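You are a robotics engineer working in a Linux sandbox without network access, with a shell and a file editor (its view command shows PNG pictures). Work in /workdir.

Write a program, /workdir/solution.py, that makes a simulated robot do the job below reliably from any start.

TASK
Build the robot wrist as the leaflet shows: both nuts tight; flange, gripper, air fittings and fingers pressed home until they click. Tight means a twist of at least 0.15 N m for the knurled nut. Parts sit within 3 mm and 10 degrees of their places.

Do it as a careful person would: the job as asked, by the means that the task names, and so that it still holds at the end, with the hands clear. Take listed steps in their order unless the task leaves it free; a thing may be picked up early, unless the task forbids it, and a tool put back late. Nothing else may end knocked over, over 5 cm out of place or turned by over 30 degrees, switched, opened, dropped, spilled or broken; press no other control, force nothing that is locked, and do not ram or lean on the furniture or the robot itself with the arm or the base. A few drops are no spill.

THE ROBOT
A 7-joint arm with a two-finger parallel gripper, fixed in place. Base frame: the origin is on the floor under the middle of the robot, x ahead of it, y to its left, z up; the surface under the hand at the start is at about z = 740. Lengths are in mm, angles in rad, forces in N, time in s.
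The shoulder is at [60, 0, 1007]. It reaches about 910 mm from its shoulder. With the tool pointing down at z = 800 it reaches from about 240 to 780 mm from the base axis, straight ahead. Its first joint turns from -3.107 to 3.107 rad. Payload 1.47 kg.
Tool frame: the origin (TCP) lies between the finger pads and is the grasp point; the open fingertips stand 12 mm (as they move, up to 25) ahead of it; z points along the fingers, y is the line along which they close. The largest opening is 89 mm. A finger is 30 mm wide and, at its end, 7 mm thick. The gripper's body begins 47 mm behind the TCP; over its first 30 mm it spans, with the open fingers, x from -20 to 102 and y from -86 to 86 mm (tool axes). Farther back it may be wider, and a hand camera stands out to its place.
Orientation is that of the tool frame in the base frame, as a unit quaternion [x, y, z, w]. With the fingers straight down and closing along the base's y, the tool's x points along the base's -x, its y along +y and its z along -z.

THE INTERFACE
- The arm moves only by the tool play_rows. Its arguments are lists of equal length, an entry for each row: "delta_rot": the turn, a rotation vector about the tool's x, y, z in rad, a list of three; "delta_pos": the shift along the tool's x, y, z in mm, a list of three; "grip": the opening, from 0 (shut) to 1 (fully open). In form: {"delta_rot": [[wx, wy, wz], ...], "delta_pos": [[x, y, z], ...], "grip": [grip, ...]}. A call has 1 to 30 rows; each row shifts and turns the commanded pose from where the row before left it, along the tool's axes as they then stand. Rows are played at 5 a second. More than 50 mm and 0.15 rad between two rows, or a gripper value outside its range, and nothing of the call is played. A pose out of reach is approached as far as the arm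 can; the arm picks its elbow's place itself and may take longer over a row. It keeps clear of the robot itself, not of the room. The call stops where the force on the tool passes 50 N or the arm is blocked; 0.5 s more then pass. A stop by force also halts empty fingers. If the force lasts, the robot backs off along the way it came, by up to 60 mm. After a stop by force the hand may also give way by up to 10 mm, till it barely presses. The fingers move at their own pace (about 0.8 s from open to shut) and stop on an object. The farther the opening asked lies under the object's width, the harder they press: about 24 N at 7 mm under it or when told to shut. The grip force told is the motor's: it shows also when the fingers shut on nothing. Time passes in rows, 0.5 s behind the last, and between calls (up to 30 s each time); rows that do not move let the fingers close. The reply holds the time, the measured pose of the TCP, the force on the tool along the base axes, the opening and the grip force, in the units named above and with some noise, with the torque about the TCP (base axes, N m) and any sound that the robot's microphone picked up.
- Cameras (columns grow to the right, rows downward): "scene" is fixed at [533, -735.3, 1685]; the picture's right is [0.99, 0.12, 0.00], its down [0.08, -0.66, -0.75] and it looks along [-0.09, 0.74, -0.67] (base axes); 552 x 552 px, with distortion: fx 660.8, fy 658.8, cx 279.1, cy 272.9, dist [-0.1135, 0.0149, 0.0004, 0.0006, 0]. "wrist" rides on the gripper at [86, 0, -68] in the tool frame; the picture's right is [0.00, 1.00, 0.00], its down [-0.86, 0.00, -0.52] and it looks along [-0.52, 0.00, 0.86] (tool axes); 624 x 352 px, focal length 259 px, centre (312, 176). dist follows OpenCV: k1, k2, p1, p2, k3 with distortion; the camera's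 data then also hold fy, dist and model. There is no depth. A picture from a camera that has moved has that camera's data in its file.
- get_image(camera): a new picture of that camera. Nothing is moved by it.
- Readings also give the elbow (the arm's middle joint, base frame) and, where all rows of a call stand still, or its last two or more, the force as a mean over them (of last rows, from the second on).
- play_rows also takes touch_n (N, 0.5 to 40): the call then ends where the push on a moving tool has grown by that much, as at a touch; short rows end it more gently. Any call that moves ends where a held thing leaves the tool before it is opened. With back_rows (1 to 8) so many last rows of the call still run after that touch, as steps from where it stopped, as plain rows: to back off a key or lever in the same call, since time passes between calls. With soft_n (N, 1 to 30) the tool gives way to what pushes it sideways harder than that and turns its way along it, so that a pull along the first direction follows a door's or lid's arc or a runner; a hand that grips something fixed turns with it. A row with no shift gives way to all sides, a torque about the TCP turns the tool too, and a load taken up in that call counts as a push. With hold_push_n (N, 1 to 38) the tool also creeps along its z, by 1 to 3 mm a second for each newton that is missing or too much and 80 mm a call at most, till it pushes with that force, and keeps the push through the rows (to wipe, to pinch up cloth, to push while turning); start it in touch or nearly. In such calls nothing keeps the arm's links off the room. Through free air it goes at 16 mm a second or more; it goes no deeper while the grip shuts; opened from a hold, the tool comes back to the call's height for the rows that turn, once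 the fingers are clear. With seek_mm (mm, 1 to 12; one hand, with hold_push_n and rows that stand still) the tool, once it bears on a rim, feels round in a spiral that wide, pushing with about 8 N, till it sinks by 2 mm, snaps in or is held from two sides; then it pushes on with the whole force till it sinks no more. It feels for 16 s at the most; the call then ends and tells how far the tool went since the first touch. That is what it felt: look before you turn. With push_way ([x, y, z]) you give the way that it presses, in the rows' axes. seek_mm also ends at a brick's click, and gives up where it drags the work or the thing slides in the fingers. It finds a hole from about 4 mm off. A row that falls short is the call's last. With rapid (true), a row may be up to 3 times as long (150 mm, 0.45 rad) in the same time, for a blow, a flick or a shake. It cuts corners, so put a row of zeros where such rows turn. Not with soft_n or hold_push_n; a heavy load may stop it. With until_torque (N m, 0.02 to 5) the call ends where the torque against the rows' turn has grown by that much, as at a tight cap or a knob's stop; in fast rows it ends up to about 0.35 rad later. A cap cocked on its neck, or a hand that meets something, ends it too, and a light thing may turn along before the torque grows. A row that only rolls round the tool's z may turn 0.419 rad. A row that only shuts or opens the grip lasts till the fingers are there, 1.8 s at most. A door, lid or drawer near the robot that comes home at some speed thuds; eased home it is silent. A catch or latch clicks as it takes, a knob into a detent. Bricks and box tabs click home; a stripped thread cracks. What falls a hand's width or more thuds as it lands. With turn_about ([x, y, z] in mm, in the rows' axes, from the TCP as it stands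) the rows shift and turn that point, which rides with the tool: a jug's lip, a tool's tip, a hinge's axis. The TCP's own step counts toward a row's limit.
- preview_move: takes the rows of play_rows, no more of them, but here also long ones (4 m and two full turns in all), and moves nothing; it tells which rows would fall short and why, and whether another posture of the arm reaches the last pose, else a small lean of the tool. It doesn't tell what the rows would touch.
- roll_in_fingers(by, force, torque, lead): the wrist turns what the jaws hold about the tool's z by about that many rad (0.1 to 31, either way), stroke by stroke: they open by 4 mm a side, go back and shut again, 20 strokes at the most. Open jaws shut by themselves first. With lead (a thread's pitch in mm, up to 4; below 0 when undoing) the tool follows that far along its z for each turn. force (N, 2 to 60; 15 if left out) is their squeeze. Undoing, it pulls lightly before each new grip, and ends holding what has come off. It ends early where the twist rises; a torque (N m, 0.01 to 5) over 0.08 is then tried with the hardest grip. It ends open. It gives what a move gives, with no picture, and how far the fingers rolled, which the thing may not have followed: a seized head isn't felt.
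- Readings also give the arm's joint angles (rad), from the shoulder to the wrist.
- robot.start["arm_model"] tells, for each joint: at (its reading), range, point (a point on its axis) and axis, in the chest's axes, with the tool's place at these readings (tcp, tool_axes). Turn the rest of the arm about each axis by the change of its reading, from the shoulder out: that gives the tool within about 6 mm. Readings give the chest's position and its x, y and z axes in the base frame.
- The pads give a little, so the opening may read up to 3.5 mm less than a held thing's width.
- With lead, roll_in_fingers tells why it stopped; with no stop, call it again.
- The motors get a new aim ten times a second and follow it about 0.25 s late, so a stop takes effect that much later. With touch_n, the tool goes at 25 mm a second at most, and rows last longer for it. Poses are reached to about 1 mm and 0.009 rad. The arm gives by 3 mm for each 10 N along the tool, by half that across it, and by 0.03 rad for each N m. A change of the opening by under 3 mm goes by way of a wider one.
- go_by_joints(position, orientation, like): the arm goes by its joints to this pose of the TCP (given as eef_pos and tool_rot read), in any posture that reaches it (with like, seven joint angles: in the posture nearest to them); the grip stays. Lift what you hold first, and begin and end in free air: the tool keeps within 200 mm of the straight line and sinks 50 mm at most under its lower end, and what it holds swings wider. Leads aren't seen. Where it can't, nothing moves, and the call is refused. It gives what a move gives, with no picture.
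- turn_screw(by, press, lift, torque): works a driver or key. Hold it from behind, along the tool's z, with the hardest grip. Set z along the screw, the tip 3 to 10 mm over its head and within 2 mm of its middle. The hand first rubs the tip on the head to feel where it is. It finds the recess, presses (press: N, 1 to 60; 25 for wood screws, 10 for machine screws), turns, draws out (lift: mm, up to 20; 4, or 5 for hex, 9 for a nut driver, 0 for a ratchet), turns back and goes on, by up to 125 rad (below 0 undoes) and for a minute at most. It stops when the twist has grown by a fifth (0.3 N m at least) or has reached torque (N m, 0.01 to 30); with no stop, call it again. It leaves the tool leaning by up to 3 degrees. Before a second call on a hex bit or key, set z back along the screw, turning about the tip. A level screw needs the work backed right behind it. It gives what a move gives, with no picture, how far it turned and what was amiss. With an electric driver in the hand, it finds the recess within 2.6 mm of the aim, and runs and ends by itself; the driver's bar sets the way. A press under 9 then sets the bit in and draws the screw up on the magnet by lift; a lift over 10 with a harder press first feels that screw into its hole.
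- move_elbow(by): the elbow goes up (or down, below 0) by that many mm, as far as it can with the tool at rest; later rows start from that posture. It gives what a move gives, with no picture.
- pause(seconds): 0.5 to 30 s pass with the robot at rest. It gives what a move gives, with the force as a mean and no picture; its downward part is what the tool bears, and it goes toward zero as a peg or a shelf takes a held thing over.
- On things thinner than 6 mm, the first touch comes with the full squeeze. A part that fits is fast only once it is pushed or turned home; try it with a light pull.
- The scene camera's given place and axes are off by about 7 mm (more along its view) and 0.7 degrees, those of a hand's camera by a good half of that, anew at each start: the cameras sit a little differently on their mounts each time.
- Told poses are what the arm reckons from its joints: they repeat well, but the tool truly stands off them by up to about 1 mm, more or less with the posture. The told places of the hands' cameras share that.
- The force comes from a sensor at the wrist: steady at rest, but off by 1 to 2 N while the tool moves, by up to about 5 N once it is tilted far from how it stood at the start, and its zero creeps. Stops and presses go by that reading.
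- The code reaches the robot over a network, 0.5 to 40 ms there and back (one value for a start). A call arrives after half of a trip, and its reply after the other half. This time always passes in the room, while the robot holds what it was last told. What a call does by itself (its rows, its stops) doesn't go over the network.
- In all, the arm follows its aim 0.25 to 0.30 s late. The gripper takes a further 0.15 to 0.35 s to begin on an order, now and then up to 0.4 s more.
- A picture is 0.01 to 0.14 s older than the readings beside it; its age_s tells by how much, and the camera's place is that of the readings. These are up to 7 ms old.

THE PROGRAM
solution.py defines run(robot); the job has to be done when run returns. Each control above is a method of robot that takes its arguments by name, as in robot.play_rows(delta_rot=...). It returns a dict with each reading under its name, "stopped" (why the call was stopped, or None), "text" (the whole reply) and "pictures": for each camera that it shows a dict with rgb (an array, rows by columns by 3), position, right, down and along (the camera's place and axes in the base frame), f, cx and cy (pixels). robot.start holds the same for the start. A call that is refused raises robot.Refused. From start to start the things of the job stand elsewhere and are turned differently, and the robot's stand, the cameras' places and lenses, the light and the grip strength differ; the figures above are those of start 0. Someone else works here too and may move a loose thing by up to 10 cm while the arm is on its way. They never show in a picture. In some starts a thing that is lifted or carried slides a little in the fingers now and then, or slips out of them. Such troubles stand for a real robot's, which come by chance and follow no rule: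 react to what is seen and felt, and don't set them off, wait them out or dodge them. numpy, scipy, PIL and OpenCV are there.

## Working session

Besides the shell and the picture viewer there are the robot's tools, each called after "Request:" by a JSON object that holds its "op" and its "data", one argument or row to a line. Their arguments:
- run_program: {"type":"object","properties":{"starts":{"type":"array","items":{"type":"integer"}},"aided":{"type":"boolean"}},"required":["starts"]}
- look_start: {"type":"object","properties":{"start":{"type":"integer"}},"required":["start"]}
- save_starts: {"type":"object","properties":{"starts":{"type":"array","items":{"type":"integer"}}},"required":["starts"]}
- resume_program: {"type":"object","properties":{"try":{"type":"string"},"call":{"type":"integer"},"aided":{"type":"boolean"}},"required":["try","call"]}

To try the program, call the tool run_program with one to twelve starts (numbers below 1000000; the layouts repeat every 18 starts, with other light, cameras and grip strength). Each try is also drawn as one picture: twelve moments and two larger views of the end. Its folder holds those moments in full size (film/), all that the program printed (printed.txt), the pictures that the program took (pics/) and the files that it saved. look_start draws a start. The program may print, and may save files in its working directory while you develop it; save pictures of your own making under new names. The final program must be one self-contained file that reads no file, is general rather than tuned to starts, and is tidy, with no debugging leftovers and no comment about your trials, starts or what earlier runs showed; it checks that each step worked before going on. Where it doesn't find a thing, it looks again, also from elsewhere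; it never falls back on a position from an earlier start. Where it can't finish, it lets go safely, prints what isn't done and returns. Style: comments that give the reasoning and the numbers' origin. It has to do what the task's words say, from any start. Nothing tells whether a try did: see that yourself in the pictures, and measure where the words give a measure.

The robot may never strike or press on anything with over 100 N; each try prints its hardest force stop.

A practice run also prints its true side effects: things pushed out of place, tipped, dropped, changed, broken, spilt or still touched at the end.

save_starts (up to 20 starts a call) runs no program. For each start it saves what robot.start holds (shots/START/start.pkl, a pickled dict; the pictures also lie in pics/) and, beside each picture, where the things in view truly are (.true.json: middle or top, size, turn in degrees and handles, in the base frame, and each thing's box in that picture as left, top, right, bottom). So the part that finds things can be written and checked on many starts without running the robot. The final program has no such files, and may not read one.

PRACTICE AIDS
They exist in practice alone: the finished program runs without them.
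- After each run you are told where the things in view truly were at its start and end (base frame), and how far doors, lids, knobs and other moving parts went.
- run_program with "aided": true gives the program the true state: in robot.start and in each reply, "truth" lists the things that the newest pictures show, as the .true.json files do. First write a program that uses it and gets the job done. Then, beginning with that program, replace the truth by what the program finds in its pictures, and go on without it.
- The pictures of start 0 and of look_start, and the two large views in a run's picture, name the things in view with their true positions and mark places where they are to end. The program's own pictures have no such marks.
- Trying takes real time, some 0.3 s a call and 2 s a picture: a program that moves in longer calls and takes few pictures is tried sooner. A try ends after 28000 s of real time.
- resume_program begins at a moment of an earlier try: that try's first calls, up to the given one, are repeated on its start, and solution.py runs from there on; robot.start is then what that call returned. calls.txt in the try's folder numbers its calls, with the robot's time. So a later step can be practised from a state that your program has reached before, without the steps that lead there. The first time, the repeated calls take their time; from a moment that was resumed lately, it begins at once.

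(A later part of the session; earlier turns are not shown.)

View /workdir/tmp/a.png

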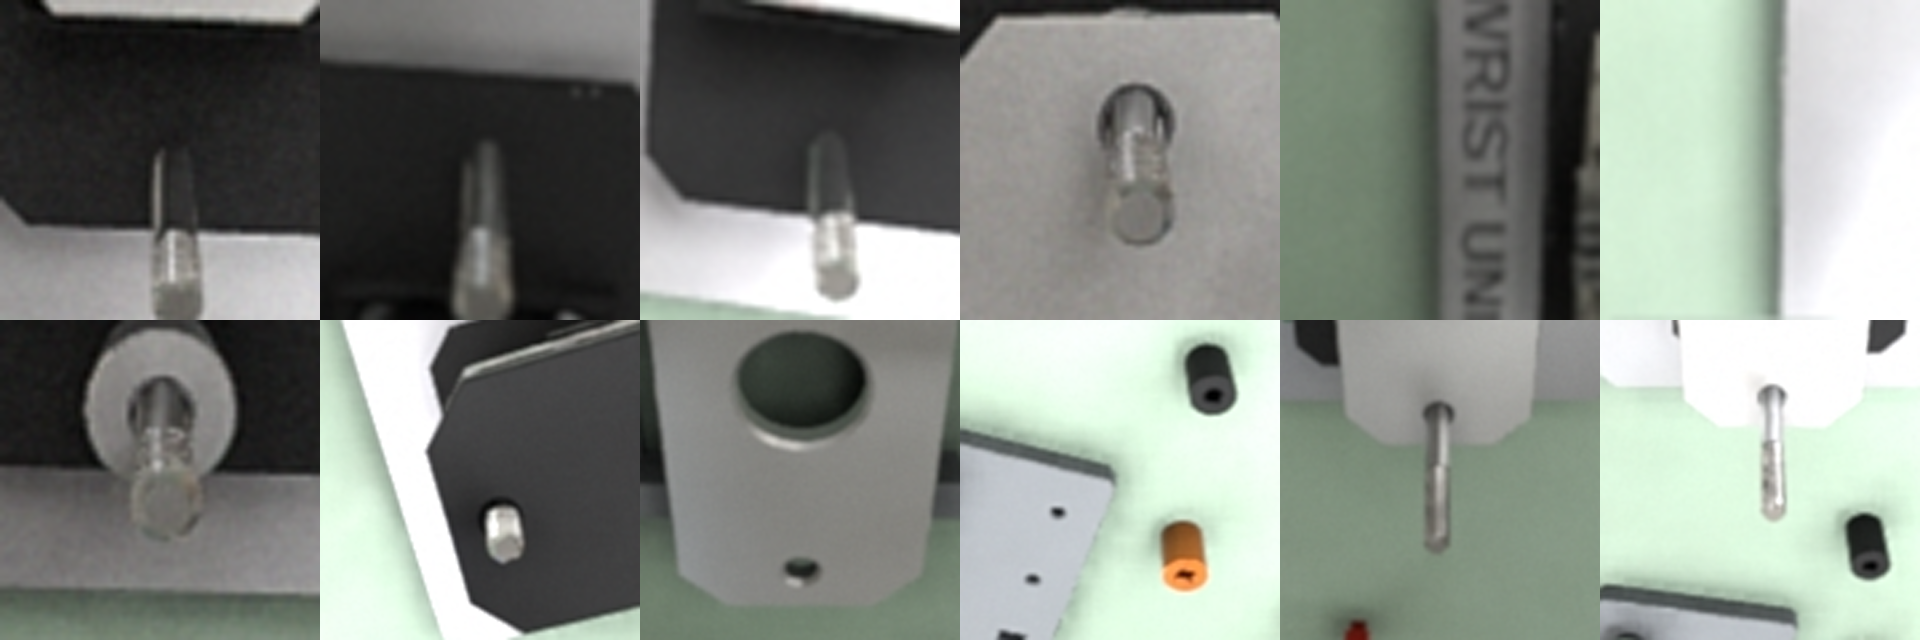

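View /workdir/tmp/b.png

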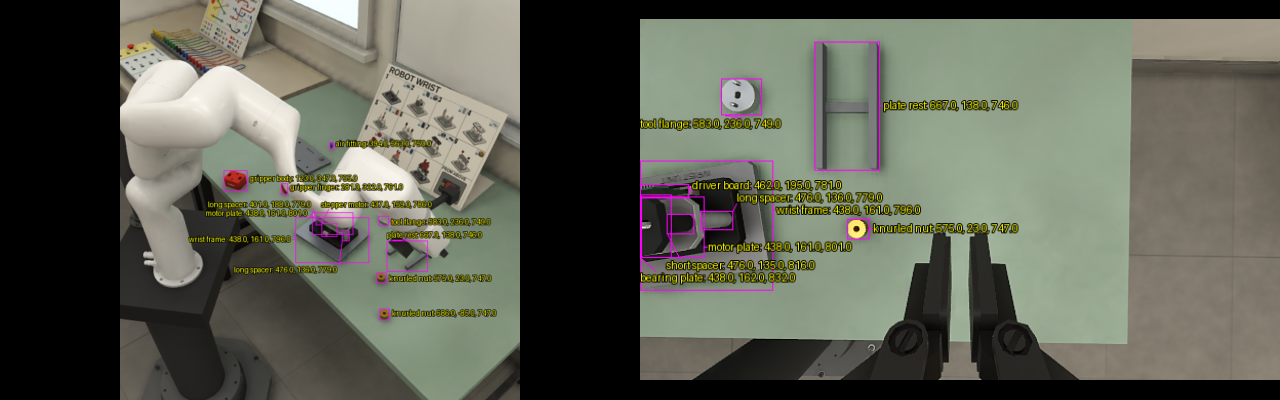

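```bash
cd /workdir && ls && wc -l src/*.py dev_tail.py && cat mk.sh lg.sh && cat src/10_base.py src/20_parts.py
```

```text
__pycache__
crops.py
dev_tail.py
geo.py
lg.sh
lib.py
m1.py
m2.py
m3.py
m4.py
mk.sh
old
pics
runs
shots
solution.py
src
start0
sw.py
tmp
tplan.py
tsurvey.py
vis.py
  116 src/10_base.py
  142 src/20_parts.py
  159 src/30_arm.py
  263 src/40_vision.py
  280 src/50_survey.py
   97 src/60_plan.py
  423 src/70_job.py
   79 dev_tail.py
 1559 total
#!/bin/bash
# [EXP=file] mk.sh LAST [state file]
cd /workdir; cat src/*.py dev_tail.py $EXP > solution.py
echo "LAST=${1:-99}" >> solution.py
if [ -n "$2" ]; then echo "RESUME='/workdir/$2'" >> solution.py; python3 -c "import pickle;print('call',pickle.load(open('$2','rb'))['n'])"; else echo "RESUME=None" >> solution.py; fi
python3 -m py_compile solution.py
#!/bin/bash
grep -vE "large|leaflet <|settled" $1/log.txt | sed -E 's/ \[\[.*//; s/\| -?0\.0 -?0\.0 /| /g; s/ -?0\.00 \|/ |/g; s/^ +/ /' | cut -c1-${2:-170}
"""Builds the robot wrist of the leaflet.

The wrist camera surveys the table and is then calibrated on the wrist frame. Each part
in turn is looked at closely, gripped, checked in the hand, felt into its place and
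checked there, by the height at which it stopped, by its click and by a new picture.

Lengths are in mm and angles in rad. Poses are 4 x 4 matrices in the base frame.
"""
from dataclasses import dataclass, field

import cv2
import numpy as np
from scipy.spatial.transform import Rotation

TABLE = 740.0  # height of the work surface, from the task
DEG = np.pi / 180


class Trouble(Exception):
    """A step did not go as planned. The text says what was seen or felt."""


# ---------------------------------------------------------------------------- geometry

def pose(x=0.0, y=0.0, z=0.0, yaw=0.0):
    c, s = np.cos(yaw), np.sin(yaw)
    return np.array([[c, -s, 0, x], [s, c, 0, y], [0, 0, 1, z], [0, 0, 0, 1.0]])


def turn(rotvec):
    T = np.eye(4)
    T[:3, :3] = cv2.Rodrigues(np.asarray(rotvec, float))[0]
    return T


def inv(T):
    out = np.eye(4)
    out[:3, :3] = T[:3, :3].T
    out[:3, 3] = -T[:3, :3].T @ T[:3, 3]
    return out


def apply(T, points):
    return np.asarray(points, float) @ T[:3, :3].T + T[:3, 3]


def shifted(T, x=0.0, y=0.0, z=0.0):
    """The pose moved along the base's axes."""
    return pose(x, y, z) @ T


def yaw_of(T):
    return np.arctan2(T[1, 0], T[0, 0])


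def tilt_of(T):
    return np.arccos(np.clip(abs(T[2, 2]), 0, 1))


def wrap(angle, period=2 * np.pi):
    return (angle + period / 2) % period - period / 2


def rotvec_of(T):
    return Rotation.from_matrix(T[:3, :3]).as_rotvec()


def apart(A, B):
    """Distance of two poses, seen from above."""
    return float(np.hypot(*(A[:2, 3] - B[:2, 3])))


def pointing_down(x, y, z, yaw, lean=0.0):
    """A tool pose: its x (the camera's side) along yaw, its fingers leaning that way."""
    return pose(x, y, z, yaw) @ np.diag([1.0, -1, -1, 1]) @ turn([0, lean, 0])


def disc(radius, x=0.0, y=0.0):
    a = np.arange(32) * np.pi / 16
    return np.c_[x + radius * np.cos(a), y + radius * np.sin(a)]


def slab(length, width, corner=0.0, x=0.0, y=0.0):
    """A rectangle with cut corners."""
    a, b, c = length / 2, width / 2, corner
    half = [(a, c - b), (a, b - c), (a - c, b), (c - a, b)] if c else [(a, -b), (a, b)]
    return np.vstack([half, -np.array(half)]) + [x, y]


def key(radius, flat):
    """A round section with two flats, which face along y."""
    a = np.arcsin(flat / radius) * np.array([-1, -1 / 3, 1 / 3, 1])
    half = radius * np.c_[np.cos(a), np.sin(a)]
    return np.vstack([half, -half])


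def along_loop(corners, step):
    """Evenly spaced samples of a closed polygon; a row is a point and its tangent."""
    sides = np.roll(corners, -1, 0) - corners
    lengths = np.linalg.norm(sides, axis=1) + 1e-9
    ends = np.cumsum(lengths)
    count = max(12, 2 * int(ends[-1] / step / 2))
    s = (np.arange(count) + 0.5) * ends[-1] / count
    i = np.searchsorted(ends, s)
    tangents = sides[i] / lengths[i, None]
    return np.c_[corners[i] + tangents * (s - ends[i] + lengths[i])[:, None], tangents]


def rim(outline, z, step=1.5):
    return along_loop(np.c_[outline, np.full(len(outline), z)], step)


def prism(outline, low, high):
    return np.vstack([np.c_[outline, np.full(len(outline), z)] for z in (low, high)])


# --------------------------------------------------------------------------- the parts
# All sizes were measured on close pictures of the parts. A part's origin is the middle of
# its underside, and its axes are those that it has in the finished wrist: x along the
# line of the two rods, y away from the board's socket.

@dataclass
class Kind:
    colour: str
    solids: list              # convex pieces: what it hides and what the hand must miss
    rims: list                # edges that are seen from above
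    outline: int = None       # the solid whose silhouette is fitted as well
    turns: int = 0            # how often it repeats in a full turn; 0: it is round
    rests: float = 0.0        # height of its underside over the table, as laid out
    width: float = 0.0        # between the pads
    tips: float = 0.0         # height of the fingertips on it when gripped
    flats: tuple = ()         # the tool's yaws on it that meet flats; none: any yaw
    lead: float = 0.0         # how far over its seat it first meets the wrist
    key: float = 1.0          # how far from its axis it is held against turning there
    clicks: bool = False
    height: float = field(init=False)

    def __post_init__(self):
        self.rims = np.vstack(self.rims)
        self.height = max(solid[:, 2].max() for solid in self.solids)


ROD = 46.0        # the rods stand this far from the frame's middle
ROD_TOP = 113.0
DECK = 20.0       # top of the frame's black plate, on which the stack is built
SOCKET = -37.0    # y of the board's socket
SIDES = (1, -1)
ALONG, ACROSS = (0.0, np.pi), (np.pi / 2, -np.pi / 2)
PLATE = slab(114, 52, 10)

KINDS = {
    "frame": Kind(
        "any", [prism(slab(160, 130, 6), 0, 9), prism(slab(118, 82, 8, y=-7), 9, DECK),
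         prism(slab(50, 50), DECK, 28), prism(slab(47, 11, y=SOCKET), DECK, 29)]
        + [prism(disc(3, s * ROD), DECK, ROD_TOP) for s in SIDES],
        [rim(slab(160.3, 130.2, 6), 9, 4), rim(slab(118, 82, 8, y=-7), 17.7, 3),
         rim(slab(47.5, 11.4, y=SOCKET), 28.6, 2)], turns=1),
    "holder": Kind(
        "grey", [prism(slab(180, 100, 4), 0, 10)],
        [rim(slab(180.2, 100, 4), 10, 4)]
        + [rim(slab(8.6, 12.6, x=x, y=-30), 10, 1) for x in (-62, -22)], turns=1),
    # An A3 sheet that leans back by 28 degrees against its prop; the origin is at its foot.
    "leaflet": Kind(
        "any", [np.c_[np.vstack([slab(200, 420, x=100), slab(4, 420, x=140)]), [0] * 4 + [265] * 4]],
        [np.zeros((0, 6))], turns=1),
    "plate rest": Kind(
        "grey", [prism(slab(10, 150, x=32 * s), 0, 12) for s in SIDES] + [prism(slab(54, 12), 0, 3)],
        [rim(slab(10, 150, x=32 * s), 12, 4) for s in SIDES], turns=2),
    "stepper motor": Kind(
        "grey", [prism(slab(42, 42, 4), 0, 38), prism(disc(4), 38, 51), prism(slab(16, 7, y=24.5), 3, 12)],
        [rim(slab(42, 42, 4), 37.8, 2)]
        + [rim(disc(1.2, 15.5 * a, 15.5 * b), 38.5) for a in SIDES for b in SIDES],
        turns=1, width=42, tips=22, flats=ALONG, lead=10, key=21),
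    "driver board": Kind(
        "green", [prism(slab(36, 1.6), 0, 42), prism(slab(16, 6, y=-3.8), 13, 29)],
        [rim(slab(36, 1.6), 42)], outline=0,
        turns=1, rests=4, width=1.6, tips=32, flats=ALONG, lead=9, key=18),
    "long spacer": Kind(
        "grey", [prism(disc(9), 0, 38)], [rim(disc(9), 37.8), rim(disc(3.2), 37.8)],
        width=18, tips=29, lead=ROD_TOP - DECK),
    "motor plate": Kind(
        "grey", [prism(PLATE, 0, 6)],
        [rim(PLATE, 6, 3), rim(disc(11.6), 6, 2)] + [rim(disc(3.4, s * ROD), 6) for s in SIDES],
        turns=2, rests=12, width=52, tips=-0.5, flats=ALONG, lead=ROD_TOP - 58, key=ROD),
    "shaft coupling": Kind(
        "orange", [prism(disc(10), 0, 24)], [rim(disc(10), 24), rim(key(4.6, 3.5), 23.3, 0.8)],
        turns=2, width=20, tips=12, lead=10, key=4),
    "output shaft": Kind(
        "grey", [prism(disc(8), 10, 15), prism(disc(5), 15, 29), prism(key(4, 3), 0, 38)],
        [rim(disc(8), 14.3), rim(key(4.05, 3), 37.3, 0.8)],
        turns=2, width=10, tips=16.5, lead=10, key=4),
    "short spacer": Kind(
        "black", [prism(disc(8.9), 0.3, 23.7)], [rim(disc(3.2), 23.7)], outline=0,
        width=18, tips=12, lead=ROD_TOP - 64),
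    "bearing plate": Kind(
        "black", [prism(PLATE, 0, 7.7)],
        [rim(disc(13.1), 7.7, 3)] + [rim(disc(3.3, s * ROD), 7.7) for s in SIDES], outline=0,
        turns=2, rests=12, width=52, tips=-0.5, flats=ALONG, lead=ROD_TOP - 88, key=ROD),
    "ball bearing": Kind(
        "grey", [prism(disc(13), 0, 8)], [rim(disc(r), 8) for r in (13, 10.8, 7.2)],
        rests=19, width=26, tips=3, lead=12),
    "knurled nut": Kind(
        "yellow", [prism(disc(10.7), 0.3, 12.7)], [rim(disc(10.7), 12.7), rim(disc(3.1), 12.7)],
        width=22, tips=3, lead=ROD_TOP - 96),
    "tool flange": Kind(
        "grey", [prism(disc(20), 0, 10)] + [prism(disc(2.5, 13 * s), 10, 17) for s in SIDES],
        [rim(disc(20), 9.7, 2), rim(key(4.3, 3.3), 9.7, 1)]
        + [rim(disc(2.5, 13 * s), 16.2) for s in SIDES],
        turns=2, width=40, tips=2.5, lead=9, key=4, clicks=True),
    "gripper body": Kind(
        "red", [prism(slab(56, 46, 5), 0.3, 29.5)],
        [rim(slab(7.9, 11.7, x=19 * s), 29.6) for s in SIDES]
        + [rim(disc(2.3, y=14 * s), 29.5) for s in SIDES], outline=0,
        turns=2, width=46, tips=12, flats=ALONG, lead=7, key=13, clicks=True),
    "air fitting": Kind(
        "blue", [prism(disc(6), 6, 16.5), prism(disc(4.7), 16.5, 21), prism(disc(2.3), 0, 6)],
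        [rim(disc(1.7), 21.3), rim(disc(4.7), 20.3)], outline=0,
        width=12, tips=9, lead=6, clicks=True),
    "gripper finger": Kind(
        "red", [prism(slab(12, 18, 1.3), 9, 40.5), prism(slab(8, 12), 0, 42)],
        [rim(slab(12, 17.6, 1.4), 40.3)], outline=0,
        turns=2, width=18, tips=26, flats=ALONG, lead=8, key=6, clicks=True),
}

# The leaflet's order: each part with the place of its underside in the frame's axes.
STEPS = [
    ("stepper motor", 0, 0, DECK), ("driver board", 0, SOCKET, DECK),
    ("long spacer", ROD, 0, DECK), ("long spacer", -ROD, 0, DECK),
    ("motor plate", 0, 0, 58), ("shaft coupling", 0, 0, 59), ("output shaft", 0, 0, 73),
    ("short spacer", ROD, 0, 64), ("short spacer", -ROD, 0, 64),
    ("bearing plate", 0, 0, 88), ("ball bearing", 0, 0, 91),
    ("knurled nut", ROD, 0, 96), ("knurled nut", -ROD, 0, 96),
    ("tool flange", 0, 0, 102), ("gripper body", 0, 0, 112),
    ("air fitting", 0, 14, 135), ("air fitting", 0, -14, 135),
    ("gripper finger", 19, 0, 134), ("gripper finger", -19, 0, 134),
]
# Two parts wait on the holder, in its axes: the board in a slot, the bearing on a peg.
ON_HOLDER = {"driver board": pose(0, 28, 4), "ball bearing": pose(62, 30, 19)}
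PLATES = ("bearing plate", "motor plate")


@dataclass(eq=False)
class Thing:
    name: str
    pose: np.ndarray

    @property
    def kind(self):
        return KINDS[self.name]

    def solids(self):
        return [apply(self.pose, solid) for solid in self.kind.solids]


def solids_of(things):
    return [solid for thing in things if thing for solid in thing.solids()]
```

```bash
cd /workdir && cat src/30_arm.py src/40_vision.py
```

```text
# ----------------------------------------------------------------------------- the arm

OPEN = 89.0
SHOULDER = np.array([60.0, 0.0, 1007.0])
# From robot.start["arm_model"]: shoulder to elbow, elbow to wrist, and the wrist's place
# beside the tool's axis and behind the TCP.
UPPER_ARM, FOREARM, WRIST_ASIDE, WRIST_BEHIND = 297.7, 351.2, 76.0, 247.0
ROLL_LIMIT = 2.9  # the last joint ends at 3.05


def tip_length(opening):
    """How far the fingertips stand ahead of the TCP: they swing on links 54 mm long."""
    return 25.25 - 54.3 + np.sqrt(54.3 ** 2 - ((opening - 19) / 2) ** 2)


def spare_reach(tool):
    """By how much the arm could still stretch in this pose; below 0 it is out of reach."""
    x, y, z = apply(inv(tool), SHOULDER)
    return UPPER_ARM + FOREARM - np.hypot(np.hypot(x, y) - WRIST_ASIDE, z + WRIST_BEHIND)


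def bearing_of(T):
    return np.arctan2(T[1, 3] - SHOULDER[1], T[0, 3] - SHOULDER[0])


def roll_of(tool):
    """About the last joint's angle: 0 with the camera facing away from the robot."""
    return wrap(bearing_of(tool) - yaw_of(tool))


def within_reach(tool):
    """The pose, drawn in toward the robot till the elbow keeps a slight bend."""
    b = bearing_of(tool)
    while spare_reach(tool) < 4:
        tool = shifted(tool, -2 * np.cos(b), -2 * np.sin(b))
    return tool


def elbow_up(tool):
    """Joint angles near the pose with the whole arm in one upright plane.

    Left to itself the arm swings its elbow out and down, toward the things on the table.
    """
    b = bearing_of(tool)
    out = np.array([np.cos(b), np.sin(b), 0])
    lean = np.arcsin(tool[:3, 2] @ out)
    wrist = (tool[:3, 3] - WRIST_BEHIND * tool[:3, 2] - SHOULDER
             - WRIST_ASIDE * (np.cos(lean) * out + [0, 0, np.sin(lean)]))
    d = min(np.linalg.norm(wrist), UPPER_ARM + FOREARM - 0.1)
    rise = np.arccos((UPPER_ARM ** 2 + d ** 2 - FOREARM ** 2) / (2 * UPPER_ARM * d))
    bend = np.arccos((d ** 2 - UPPER_ARM ** 2 - FOREARM ** 2) / (2 * UPPER_ARM * FOREARM))
    # The elbow's offsets turn the two links by 0.177 and 0.223 rad against their joints.
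    q2 = np.arctan2(wrist @ out, wrist[2]) - rise - 0.177
    q4 = bend + 0.4
    return [b, q2, 0.0, q4, 0.0, np.pi - lean - q2 - q4, roll_of(tool)]


class Arm:
    """Moves the tool to absolute poses.

    Rows count from the commanded pose, not from the measured one, so that is kept here:
    aiming from the measured pose would add the last move's error to the next.
    """

    def __init__(self, robot):
        self.robot = robot
        self.latched = 0  # catches heard to snap shut, less those heard to pop open
        self.read(robot.start)
        self.aim = self.tool.copy()
        self.grip = OPEN

    def read(self, reply):
        self.reply = reply
        self.tool = turn(Rotation.from_quat(reply["tool_rot"]).as_rotvec())
        self.tool[:3, 3] = reply["eef_pos"]
        self.opening = reply["opening"]
        self.force = np.array(reply.get("mean force", reply["force"]), float)
        heard = str(reply.get("heard", ""))
        self.latched += heard.count("snap") - heard.count("pop")
        return reply["stopped"]

    def call(self, control, **arguments):
        """A control that moves the tool by itself; rows go on from where it ends."""
        stopped = self.read(getattr(self.robot, control)(**arguments))
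        self.aim = self.tool.copy()
        return stopped

    def play(self, poses, **options):
        """Plays one row to each pose and returns why the arm stopped, if it did."""
        for first in range(0, len(poses), 30):
            path = [self.aim] + list(poses[first:first + 30])
            rows = [inv(a) @ b for a, b in zip(path, path[1:])]
            stopped = self.read(self.robot.play_rows(
                delta_rot=[rotvec_of(row).tolist() for row in rows],
                delta_pos=[row[:3, 3].tolist() for row in rows],
                grip=[self.grip / OPEN] * len(rows), **options))
            self.aim = path[-1].copy()
            if stopped and "row's line" in stopped:
                way = path[-1][:3, 3] - path[0][:3, 3]
                way /= np.linalg.norm(way) + 1e-9
                self.aim[:3, 3] += way * (way @ (self.tool[:3, 3] - self.aim[:3, 3]))
            elif stopped or "hold_push_n" in options or "soft_n" in options:
                self.aim = self.tool.copy()
            if stopped:
                return stopped
        return None

    def line(self, start, end, step):
        shift, spin = end[:3, 3] - start[:3, 3], rotvec_of(inv(start) @ end)
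        count = int(max(np.linalg.norm(shift) / step, np.linalg.norm(spin) / 0.12)) + 1
        return [shifted(start @ turn(spin * k / count), *(shift * k / count))
                for k in range(1, count + 1)]

    def move(self, *corners, step=30):
        """Straight through free air, by way of the corners."""
        path, start = [], self.aim
        for corner in corners:
            path += self.line(start, corner, step) + [corner]
            start = corner
        stopped = self.play(path)
        if stopped:
            raise Trouble("the arm met something: " + stopped)
        if np.linalg.norm(self.tool[:3, 3] - self.aim[:3, 3]) > 1.5:
            self.aim = self.tool.copy()
            self.play(self.line(self.aim, corners[-1], step) + [corners[-1]])
            if np.linalg.norm(self.tool[:3, 3] - corners[-1][:3, 3]) > 2.5:
                self.aim = self.tool.copy()
                raise Trouble("the arm fell short of its aim")

    def feel(self, force, *legs):
        """Along the legs till the push has grown by that force. True if it has.

        A leg is a pose and the length of a row on the way to it. The arm stops a good
        row late, so short rows make a soft touch.
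        """
        path, start = [], self.aim
        for end, step in legs:
            path += self.line(start, end, step)
            start = end
        return bool(self.play(path + [start], touch_n=force))

    def swing(self, tool):
        """A long move high over the table, ending with the elbow up."""
        try:
            stopped = self.call("go_by_joints", position=tool[:3, 3].tolist(),
                                orientation=Rotation.from_matrix(tool[:3, :3]).as_quat().tolist(),
                                like=[float(q) for q in elbow_up(tool)])
        except self.robot.Refused as why:
            log("REFUSED", tool, why)
            return self.move(tool)
        if stopped:
            raise Trouble("the arm met something: " + stopped)
        self.aim = tool.copy()

    def fingers(self, opening):
        self.grip = float(np.clip(opening, 0, OPEN))
        self.play([self.aim])


# ------------------------------------------------------------------------------ seeing

class View:
    """A picture of the wrist camera, and the hand as it stood then."""

    def __init__(self, picture, arm, mount):
        self.rgb = np.asarray(picture["rgb"])
        self.focal = picture["f"]
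        self.centre = np.array([picture["cx"], picture["cy"]], float)
        axes = np.array([picture["right"], picture["down"], picture["along"]], float).T
        self.told = turn(Rotation.from_matrix(axes).as_rotvec())
        self.told[:3, 3] = picture["position"]
        self.tool, self.opening = arm.tool.copy(), arm.opening
        self.remount(mount)
        # Brightness, greenness and warmth, all as logarithms so that shade changes little.
        # Bare metal can be as bright as the green table, so greenness counts threefold.
        r, g, b = cv2.split(np.log(cv2.GaussianBlur(self.rgb.astype(np.float32), (0, 0), 0.6) + 25))
        self.tones = cv2.merge([(r + g + b) / 3, 3 * (g - (r + b) / 2), r - b])

    def remount(self, mount):
        """Sets the camera's true pose from its shift and turn against the told one."""
        self.camera = self.told @ pose(*mount[:3]) @ turn(mount[3:])
        self.to_camera = inv(self.camera)

    def project(self, points):
        p = apply(self.to_camera, points)
        return p[..., :2] / np.maximum(p[..., 2:], 1) * self.focal + self.centre

    def on_level(self, pixels, z):
        """The points at that height which the pixels show."""
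        xy = (np.asarray(pixels, float) - self.centre) / self.focal
        rays = np.concatenate([xy, np.ones_like(xy[..., :1])], -1) @ self.camera[:3, :3].T
        eye = self.camera[:3, 3]
        return eye + rays * (z - eye[2]) / np.minimum(rays[..., 2:], -0.01)

    def paint(self, solids, grow=0):
        """A mask of the pixels that the convex solids cover."""
        mask = np.zeros(self.rgb.shape[:2], np.uint8)
        for solid in solids:
            hull = cv2.convexHull(np.clip(self.project(solid), -2000, 2000).astype(np.float32))
            cv2.fillConvexPoly(mask, np.round(hull * 16).astype(np.int32), 1, shift=4)
        return cv2.dilate(mask, np.ones((2 * grow + 1,) * 2, np.uint8)) if grow else mask

    def own_fingers(self):
        """The hand's fingers as solids: 7 mm thick at the end, wider toward their links."""
        tip, gap = tip_length(self.opening), self.opening / 2
        section = [(gap, tip), (gap + 8, tip), (gap + 19, tip - 45), (gap, tip - 62)]
        links = [(gap, tip - 44), (gap + 45, tip - 50), (gap + 45, -60), (gap - 5, -60)]
        return [apply(self.tool, [(x, s * y, z) for x in (-15.5, 15.5) for y, z in piece])
                for s in SIDES for piece in (section, links)]

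    def cover(self, solids=(), fingers=True):
        """A mask of what can't be seen: behind the solids and along the picture's border."""
        mask = self.paint(list(solids) + (self.own_fingers() if fingers else []), grow=3)
        mask[:3] = mask[-3:] = mask[:, :3] = mask[:, -3:] = 1
        return mask

    def normals(self, edges, T):
        """Where edge samples of a thing in pose T lie in the picture, and their normals."""
        at = self.project(apply(T, edges[:, :3]))
        way = self.project(apply(T, edges[:, :3] + 0.1 * edges[:, 3:])) - at
        way /= np.linalg.norm(way, axis=1, keepdims=True) + 1e-9
        return at, np.c_[way[:, 1], -way[:, 0]]

    def edges(self, kind, T):
        """The samples of a part's edges that this view can show."""
        if kind.outline is None:
            return kind.rims
        solid = kind.solids[kind.outline]
        order = cv2.convexHull(self.project(apply(T, solid)).astype(np.float32), returnPoints=False)
        silhouette = along_loop(solid[order[:, 0]], max(1.5, np.ptp(solid[:, 0]) / 40))
        return np.vstack([kind.rims, silhouette])

    def nearest_edges(self, at, normals, reach):
        """Offset (px) and strength of the strongest step near each sample, along its normal."""
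        steps = np.arange(-reach - 1, reach + 1.01, 0.5)
        across = at[:, None] + normals[:, None] * steps[:, None]
        sideways = np.c_[-normals[:, 1], normals[:, 0]][:, None]
        profile = sum(sample(self.tones, across + k * sideways) for k in (-1, 0, 1)) / 3
        slope = np.linalg.norm(profile[:, 2:] - profile[:, :-2], axis=2)
        steps = steps[1:-1]
        best = np.argmax((slope * np.exp(-0.5 * (steps / reach) ** 2))[:, 1:-1], 1) + 1
        a, b, c = (slope[np.arange(len(at)), best + k] for k in (-1, 0, 1))
        offset = steps[best] + 0.5 * np.clip(0.5 * (a - c) / np.minimum(a - 2 * b + c, -1e-6), -1, 1)
        # Grain alone gives slopes of up to about 0.03 a pixel; 0.1 is a plain edge.
        return offset, np.clip(b / 0.1, 0, 1) * (b > 0.03) * (np.abs(offset) < reach)

    def edge_field(self, blur):
        """The structure tensor, scaled so that every clear edge counts the same."""
        tones = cv2.GaussianBlur(self.tones, (0, 0), blur)
        gx, gy = (cv2.Sobel(tones, cv2.CV_32F, *d, scale=1 / 8) for d in ((1, 0), (0, 1)))
        xx, xy, yy = (gx * gx).sum(2), (gx * gy).sum(2), (gy * gy).sum(2)
        return cv2.merge([xx, xy, yy]) / (xx + yy + (0.06 / blur) ** 2)[..., None]


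def sample(image, pixels, how=cv2.INTER_CUBIC):
    pixels = np.asarray(pixels, np.float32)
    grid = pixels if pixels.ndim == 3 else pixels[None]
    values = cv2.remap(image, grid, None, how, borderMode=cv2.BORDER_REPLICATE)
    return values if pixels.ndim == 3 else values[0]


def search(view, kind, guess, radius, yaws, cover):
    """The pose near the guess whose edges best lie on edges of the picture."""
    depth = apply(view.to_camera, apply(guess, [0, 0, kind.height]))[2]
    step = max(1.8 * depth / view.focal, radius / 20)
    tensor = view.edge_field(max(1.0, 0.6 * step * view.focal / depth))
    tensor[cover > 0] = [0.15, 0, 0.15]  # what is hidden speaks neither for nor against
    ticks = np.arange(-np.ceil(radius / step), np.ceil(radius / step) + 1) * step
    shifts = np.array([(x, y, 0) for x in ticks for y in ticks if np.hypot(x, y) <= radius + step])
    best = (-1.0, guess)
    for yaw in yaws:
        T = guess @ pose(yaw=yaw)
        edges = view.edges(kind, T)
        edges = edges[::1 + len(edges) // 130]
        nx, ny = view.normals(edges, T)[1].T
        pixels = view.project(apply(T, edges[:, :3]) + shifts[:, None])
        t = sample(tensor, pixels, cv2.INTER_LINEAR)
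        scores = (t[..., 0] * nx * nx + 2 * t[..., 1] * nx * ny + t[..., 2] * ny * ny).mean(1)
        if scores.max() > best[0]:
            best = (scores.max(), shifted(T, *shifts[scores.argmax()]))
    return best[1]


def fit(views, covers, kind, place, spreads, reaches=(3, 2, 1.5)):
    """Fits a part's edges to the pictures, to a fraction of a pixel.

    place(x) gives the pose for the parameters x, which are expected near 0 within their
    spreads. Returns x and the share of the visible edge samples that lie on an edge.
    """
    spreads = np.array(spreads, float)
    x, share = np.zeros(len(spreads)), 0.0
    for reach in reaches:
        T, found, offsets = place(x), [], []
        for view, cover in zip(views, covers):
            edges = view.edges(kind, T)
            at, normals = view.normals(edges, T)
            seen = sample(cover, at, cv2.INTER_NEAREST) == 0
            if seen.any():
                offset, weight = view.nearest_edges(at[seen], normals[seen], reach)
                goal = at[seen] + normals[seen] * offset[:, None]
                found.append((view, edges[seen, :3], goal, normals[seen] * weight[:, None]))
                offsets.append(np.where(weight > 0.4, np.abs(offset), 9))
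        if sum(map(len, offsets)) < 12:
            return x, 0.0
        share = float(np.mean(np.concatenate(offsets) < 1.0))

        def misfit(x):
            T = place(x)
            return np.concatenate([((view.project(apply(T, points)) - goal) * normals).sum(1)
                                   for view, points, goal, normals in found])

        # Gauss-Newton in units of the spreads. Samples that caught a wrong edge are
        # weighted down (Cauchy); a pixel of misfit counts as much as one spread.
        now = misfit(x)
        slopes = np.array([misfit(x + 1e-3 * d) - now for d in np.diag(spreads)]).T / 1e-3
        change = np.zeros(len(x))
        for _ in range(8):
            weights = 1 / (1 + ((now + slopes @ change) / max(0.35, reach / 4)) ** 2)
            change = -np.linalg.solve(slopes.T * weights @ slopes + np.eye(len(x)),
                                      slopes.T @ (weights * now) + x / spreads)
        x = x + change * spreads
    return x, share


def locate(view, kind, guess, radius, swing=0.0, hidden=(), rise=1e-3):
    """Finds an upright part within radius and swing of a guess; gives its pose and share.

    rise is how uncertain its height is. Only a large part's size in the picture tells that.
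    """
    cover = view.cover(hidden)
    start = guess
    if radius > 0:
        size = np.abs(kind.rims[:, :2]).max()
        count = int(np.ceil(swing / min(12 * DEG, 2.0 / size))) if kind.turns else 0
        start = search(view, kind, guess, radius, np.linspace(-swing, swing, 2 * count + 1)
                       if count else [0.0], cover)
    spreads = np.array([3, 3, rise, 0.3 if kind.turns else 1e-4])
    x, share = fit([view], [cover], kind, lambda x: start @ pose(*x), spreads)
    return start @ pose(*x), share


def settle(views, kind, guess, load=()):
    """Refines a rough pose of a large thing in many pictures, trying half a turn as well.

    The load is what stands on it, posed in its axes. Gives the pose and its share.
    """
    results = []
    for start in (guess, guess @ pose(yaw=np.pi)):
        hidden = [apply(start, solid) for solid in solids_of(load)]
        x, share = fit(views, [view.cover(hidden) for view in views], kind,
                       lambda x: start @ pose(x[0], x[1], 0, x[2]), (5, 5, 0.1), (5, 3, 2, 1.5))
        results.append((start @ pose(x[0], x[1], 0, x[2]), share))
    return max(results, key=lambda result: result[1])


def calibrate(close, far, guess):
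    """The camera's true place on its mount, from pictures of the frame from all round.

    The task gives the mount's error as some 4 mm, more along the view, and 0.4 degrees.
    Returns the mount's six numbers and the share of edge samples that agree with them.
    """
    kind = KINDS["frame"]

    def alone(view, yaw):
        return max((locate(view, kind, guess @ pose(z=z, yaw=yaw), 24, 6 * DEG, rise=8)
                    for z in (-12, 0, 12)), key=lambda result: result[1])

    found = max(([alone(view, yaw) for view in close] for yaw in (0, np.pi)),
                key=lambda results: sum(share for _, share in results))
    # Each picture by itself misplaces the frame by the camera's shift, which turns with
    # the hand. That gives a first value of the shift and of the frame's true place.
    rows = np.vstack([share ** 2 * np.c_[np.eye(3)[:, :2], -view.told[:3, :3], T[:3, 3] - [0, 0, TABLE]]
                      for view, (T, share) in zip(close, found)])
    first = np.linalg.lstsq(rows[:, :5], rows[:, 5], rcond=None)[0]
    frame = pose(*first[:2], TABLE, yaw_of(max(found, key=lambda result: result[1])[0]))
    mount, views = np.r_[first[2:], 0, 0, 0], close + far

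    def place(x):
        for view in views:
            view.remount(mount + x[3:])
        return frame @ pose(x[0], x[1], 0, x[2])

    x, share = fit(views, [view.cover() for view in views], kind, place,
                   [5, 5, 0.1] + [4] * 3 + [0.4 * DEG] * 3, (5, 4, 3, 2, 1.5, 1.5))
    return mount + x[3:], share


def as_one(view, things):
    """Upright things as one kind, with those of their edges that the others don't hide."""
    rims = []
    for thing in things:
        edges = view.edges(thing.kind, thing.pose)
        points = apply(thing.pose, edges[:, :3])
        level = thing.pose[2, 3] + thing.kind.rims[:, 2].min()
        over = [np.maximum(solid, [-np.inf, -np.inf, level]) for other in things if other is not thing
                for solid in other.solids() if solid[:, 2].max() > level + 1]
        seen = sample(view.paint(over, grow=2), view.project(points), cv2.INTER_NEAREST) == 0
        own = inv(things[0].pose) @ thing.pose
        rims.append(np.c_[apply(own, edges[:, :3]), edges[:, 3:] @ own[:3, :3].T][seen])
    return Kind("any", things[0].kind.solids, rims, turns=1)


def face_plug(views, motor):
    """The motor's pose, turned by quarters till its model's plug lies on the real one.

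    The plug is cream, and on the three other sides the green table shows in its place.
    """
    plug = [(x, y, 12) for x in (-5, 0, 5) for y in (24, 26)]
    body = apply(motor, KINDS["stepper motor"].solids[0])
    covers = [view.cover() | view.paint([body], grow=1) for view in views]

    def greenness(T):
        values = []
        for view, cover in zip(views, covers):
            at = view.project(apply(T, plug))
            values += list(sample(view.tones, at)[sample(cover, at, cv2.INTER_NEAREST) == 0, 1])
        return np.mean(values) if values else np.inf

    log("   plug", np.array([greenness(motor @ pose(yaw=k * np.pi / 2)) for k in range(4)]))
    return min((motor @ pose(yaw=k * np.pi / 2) for k in range(4)), key=greenness)
```

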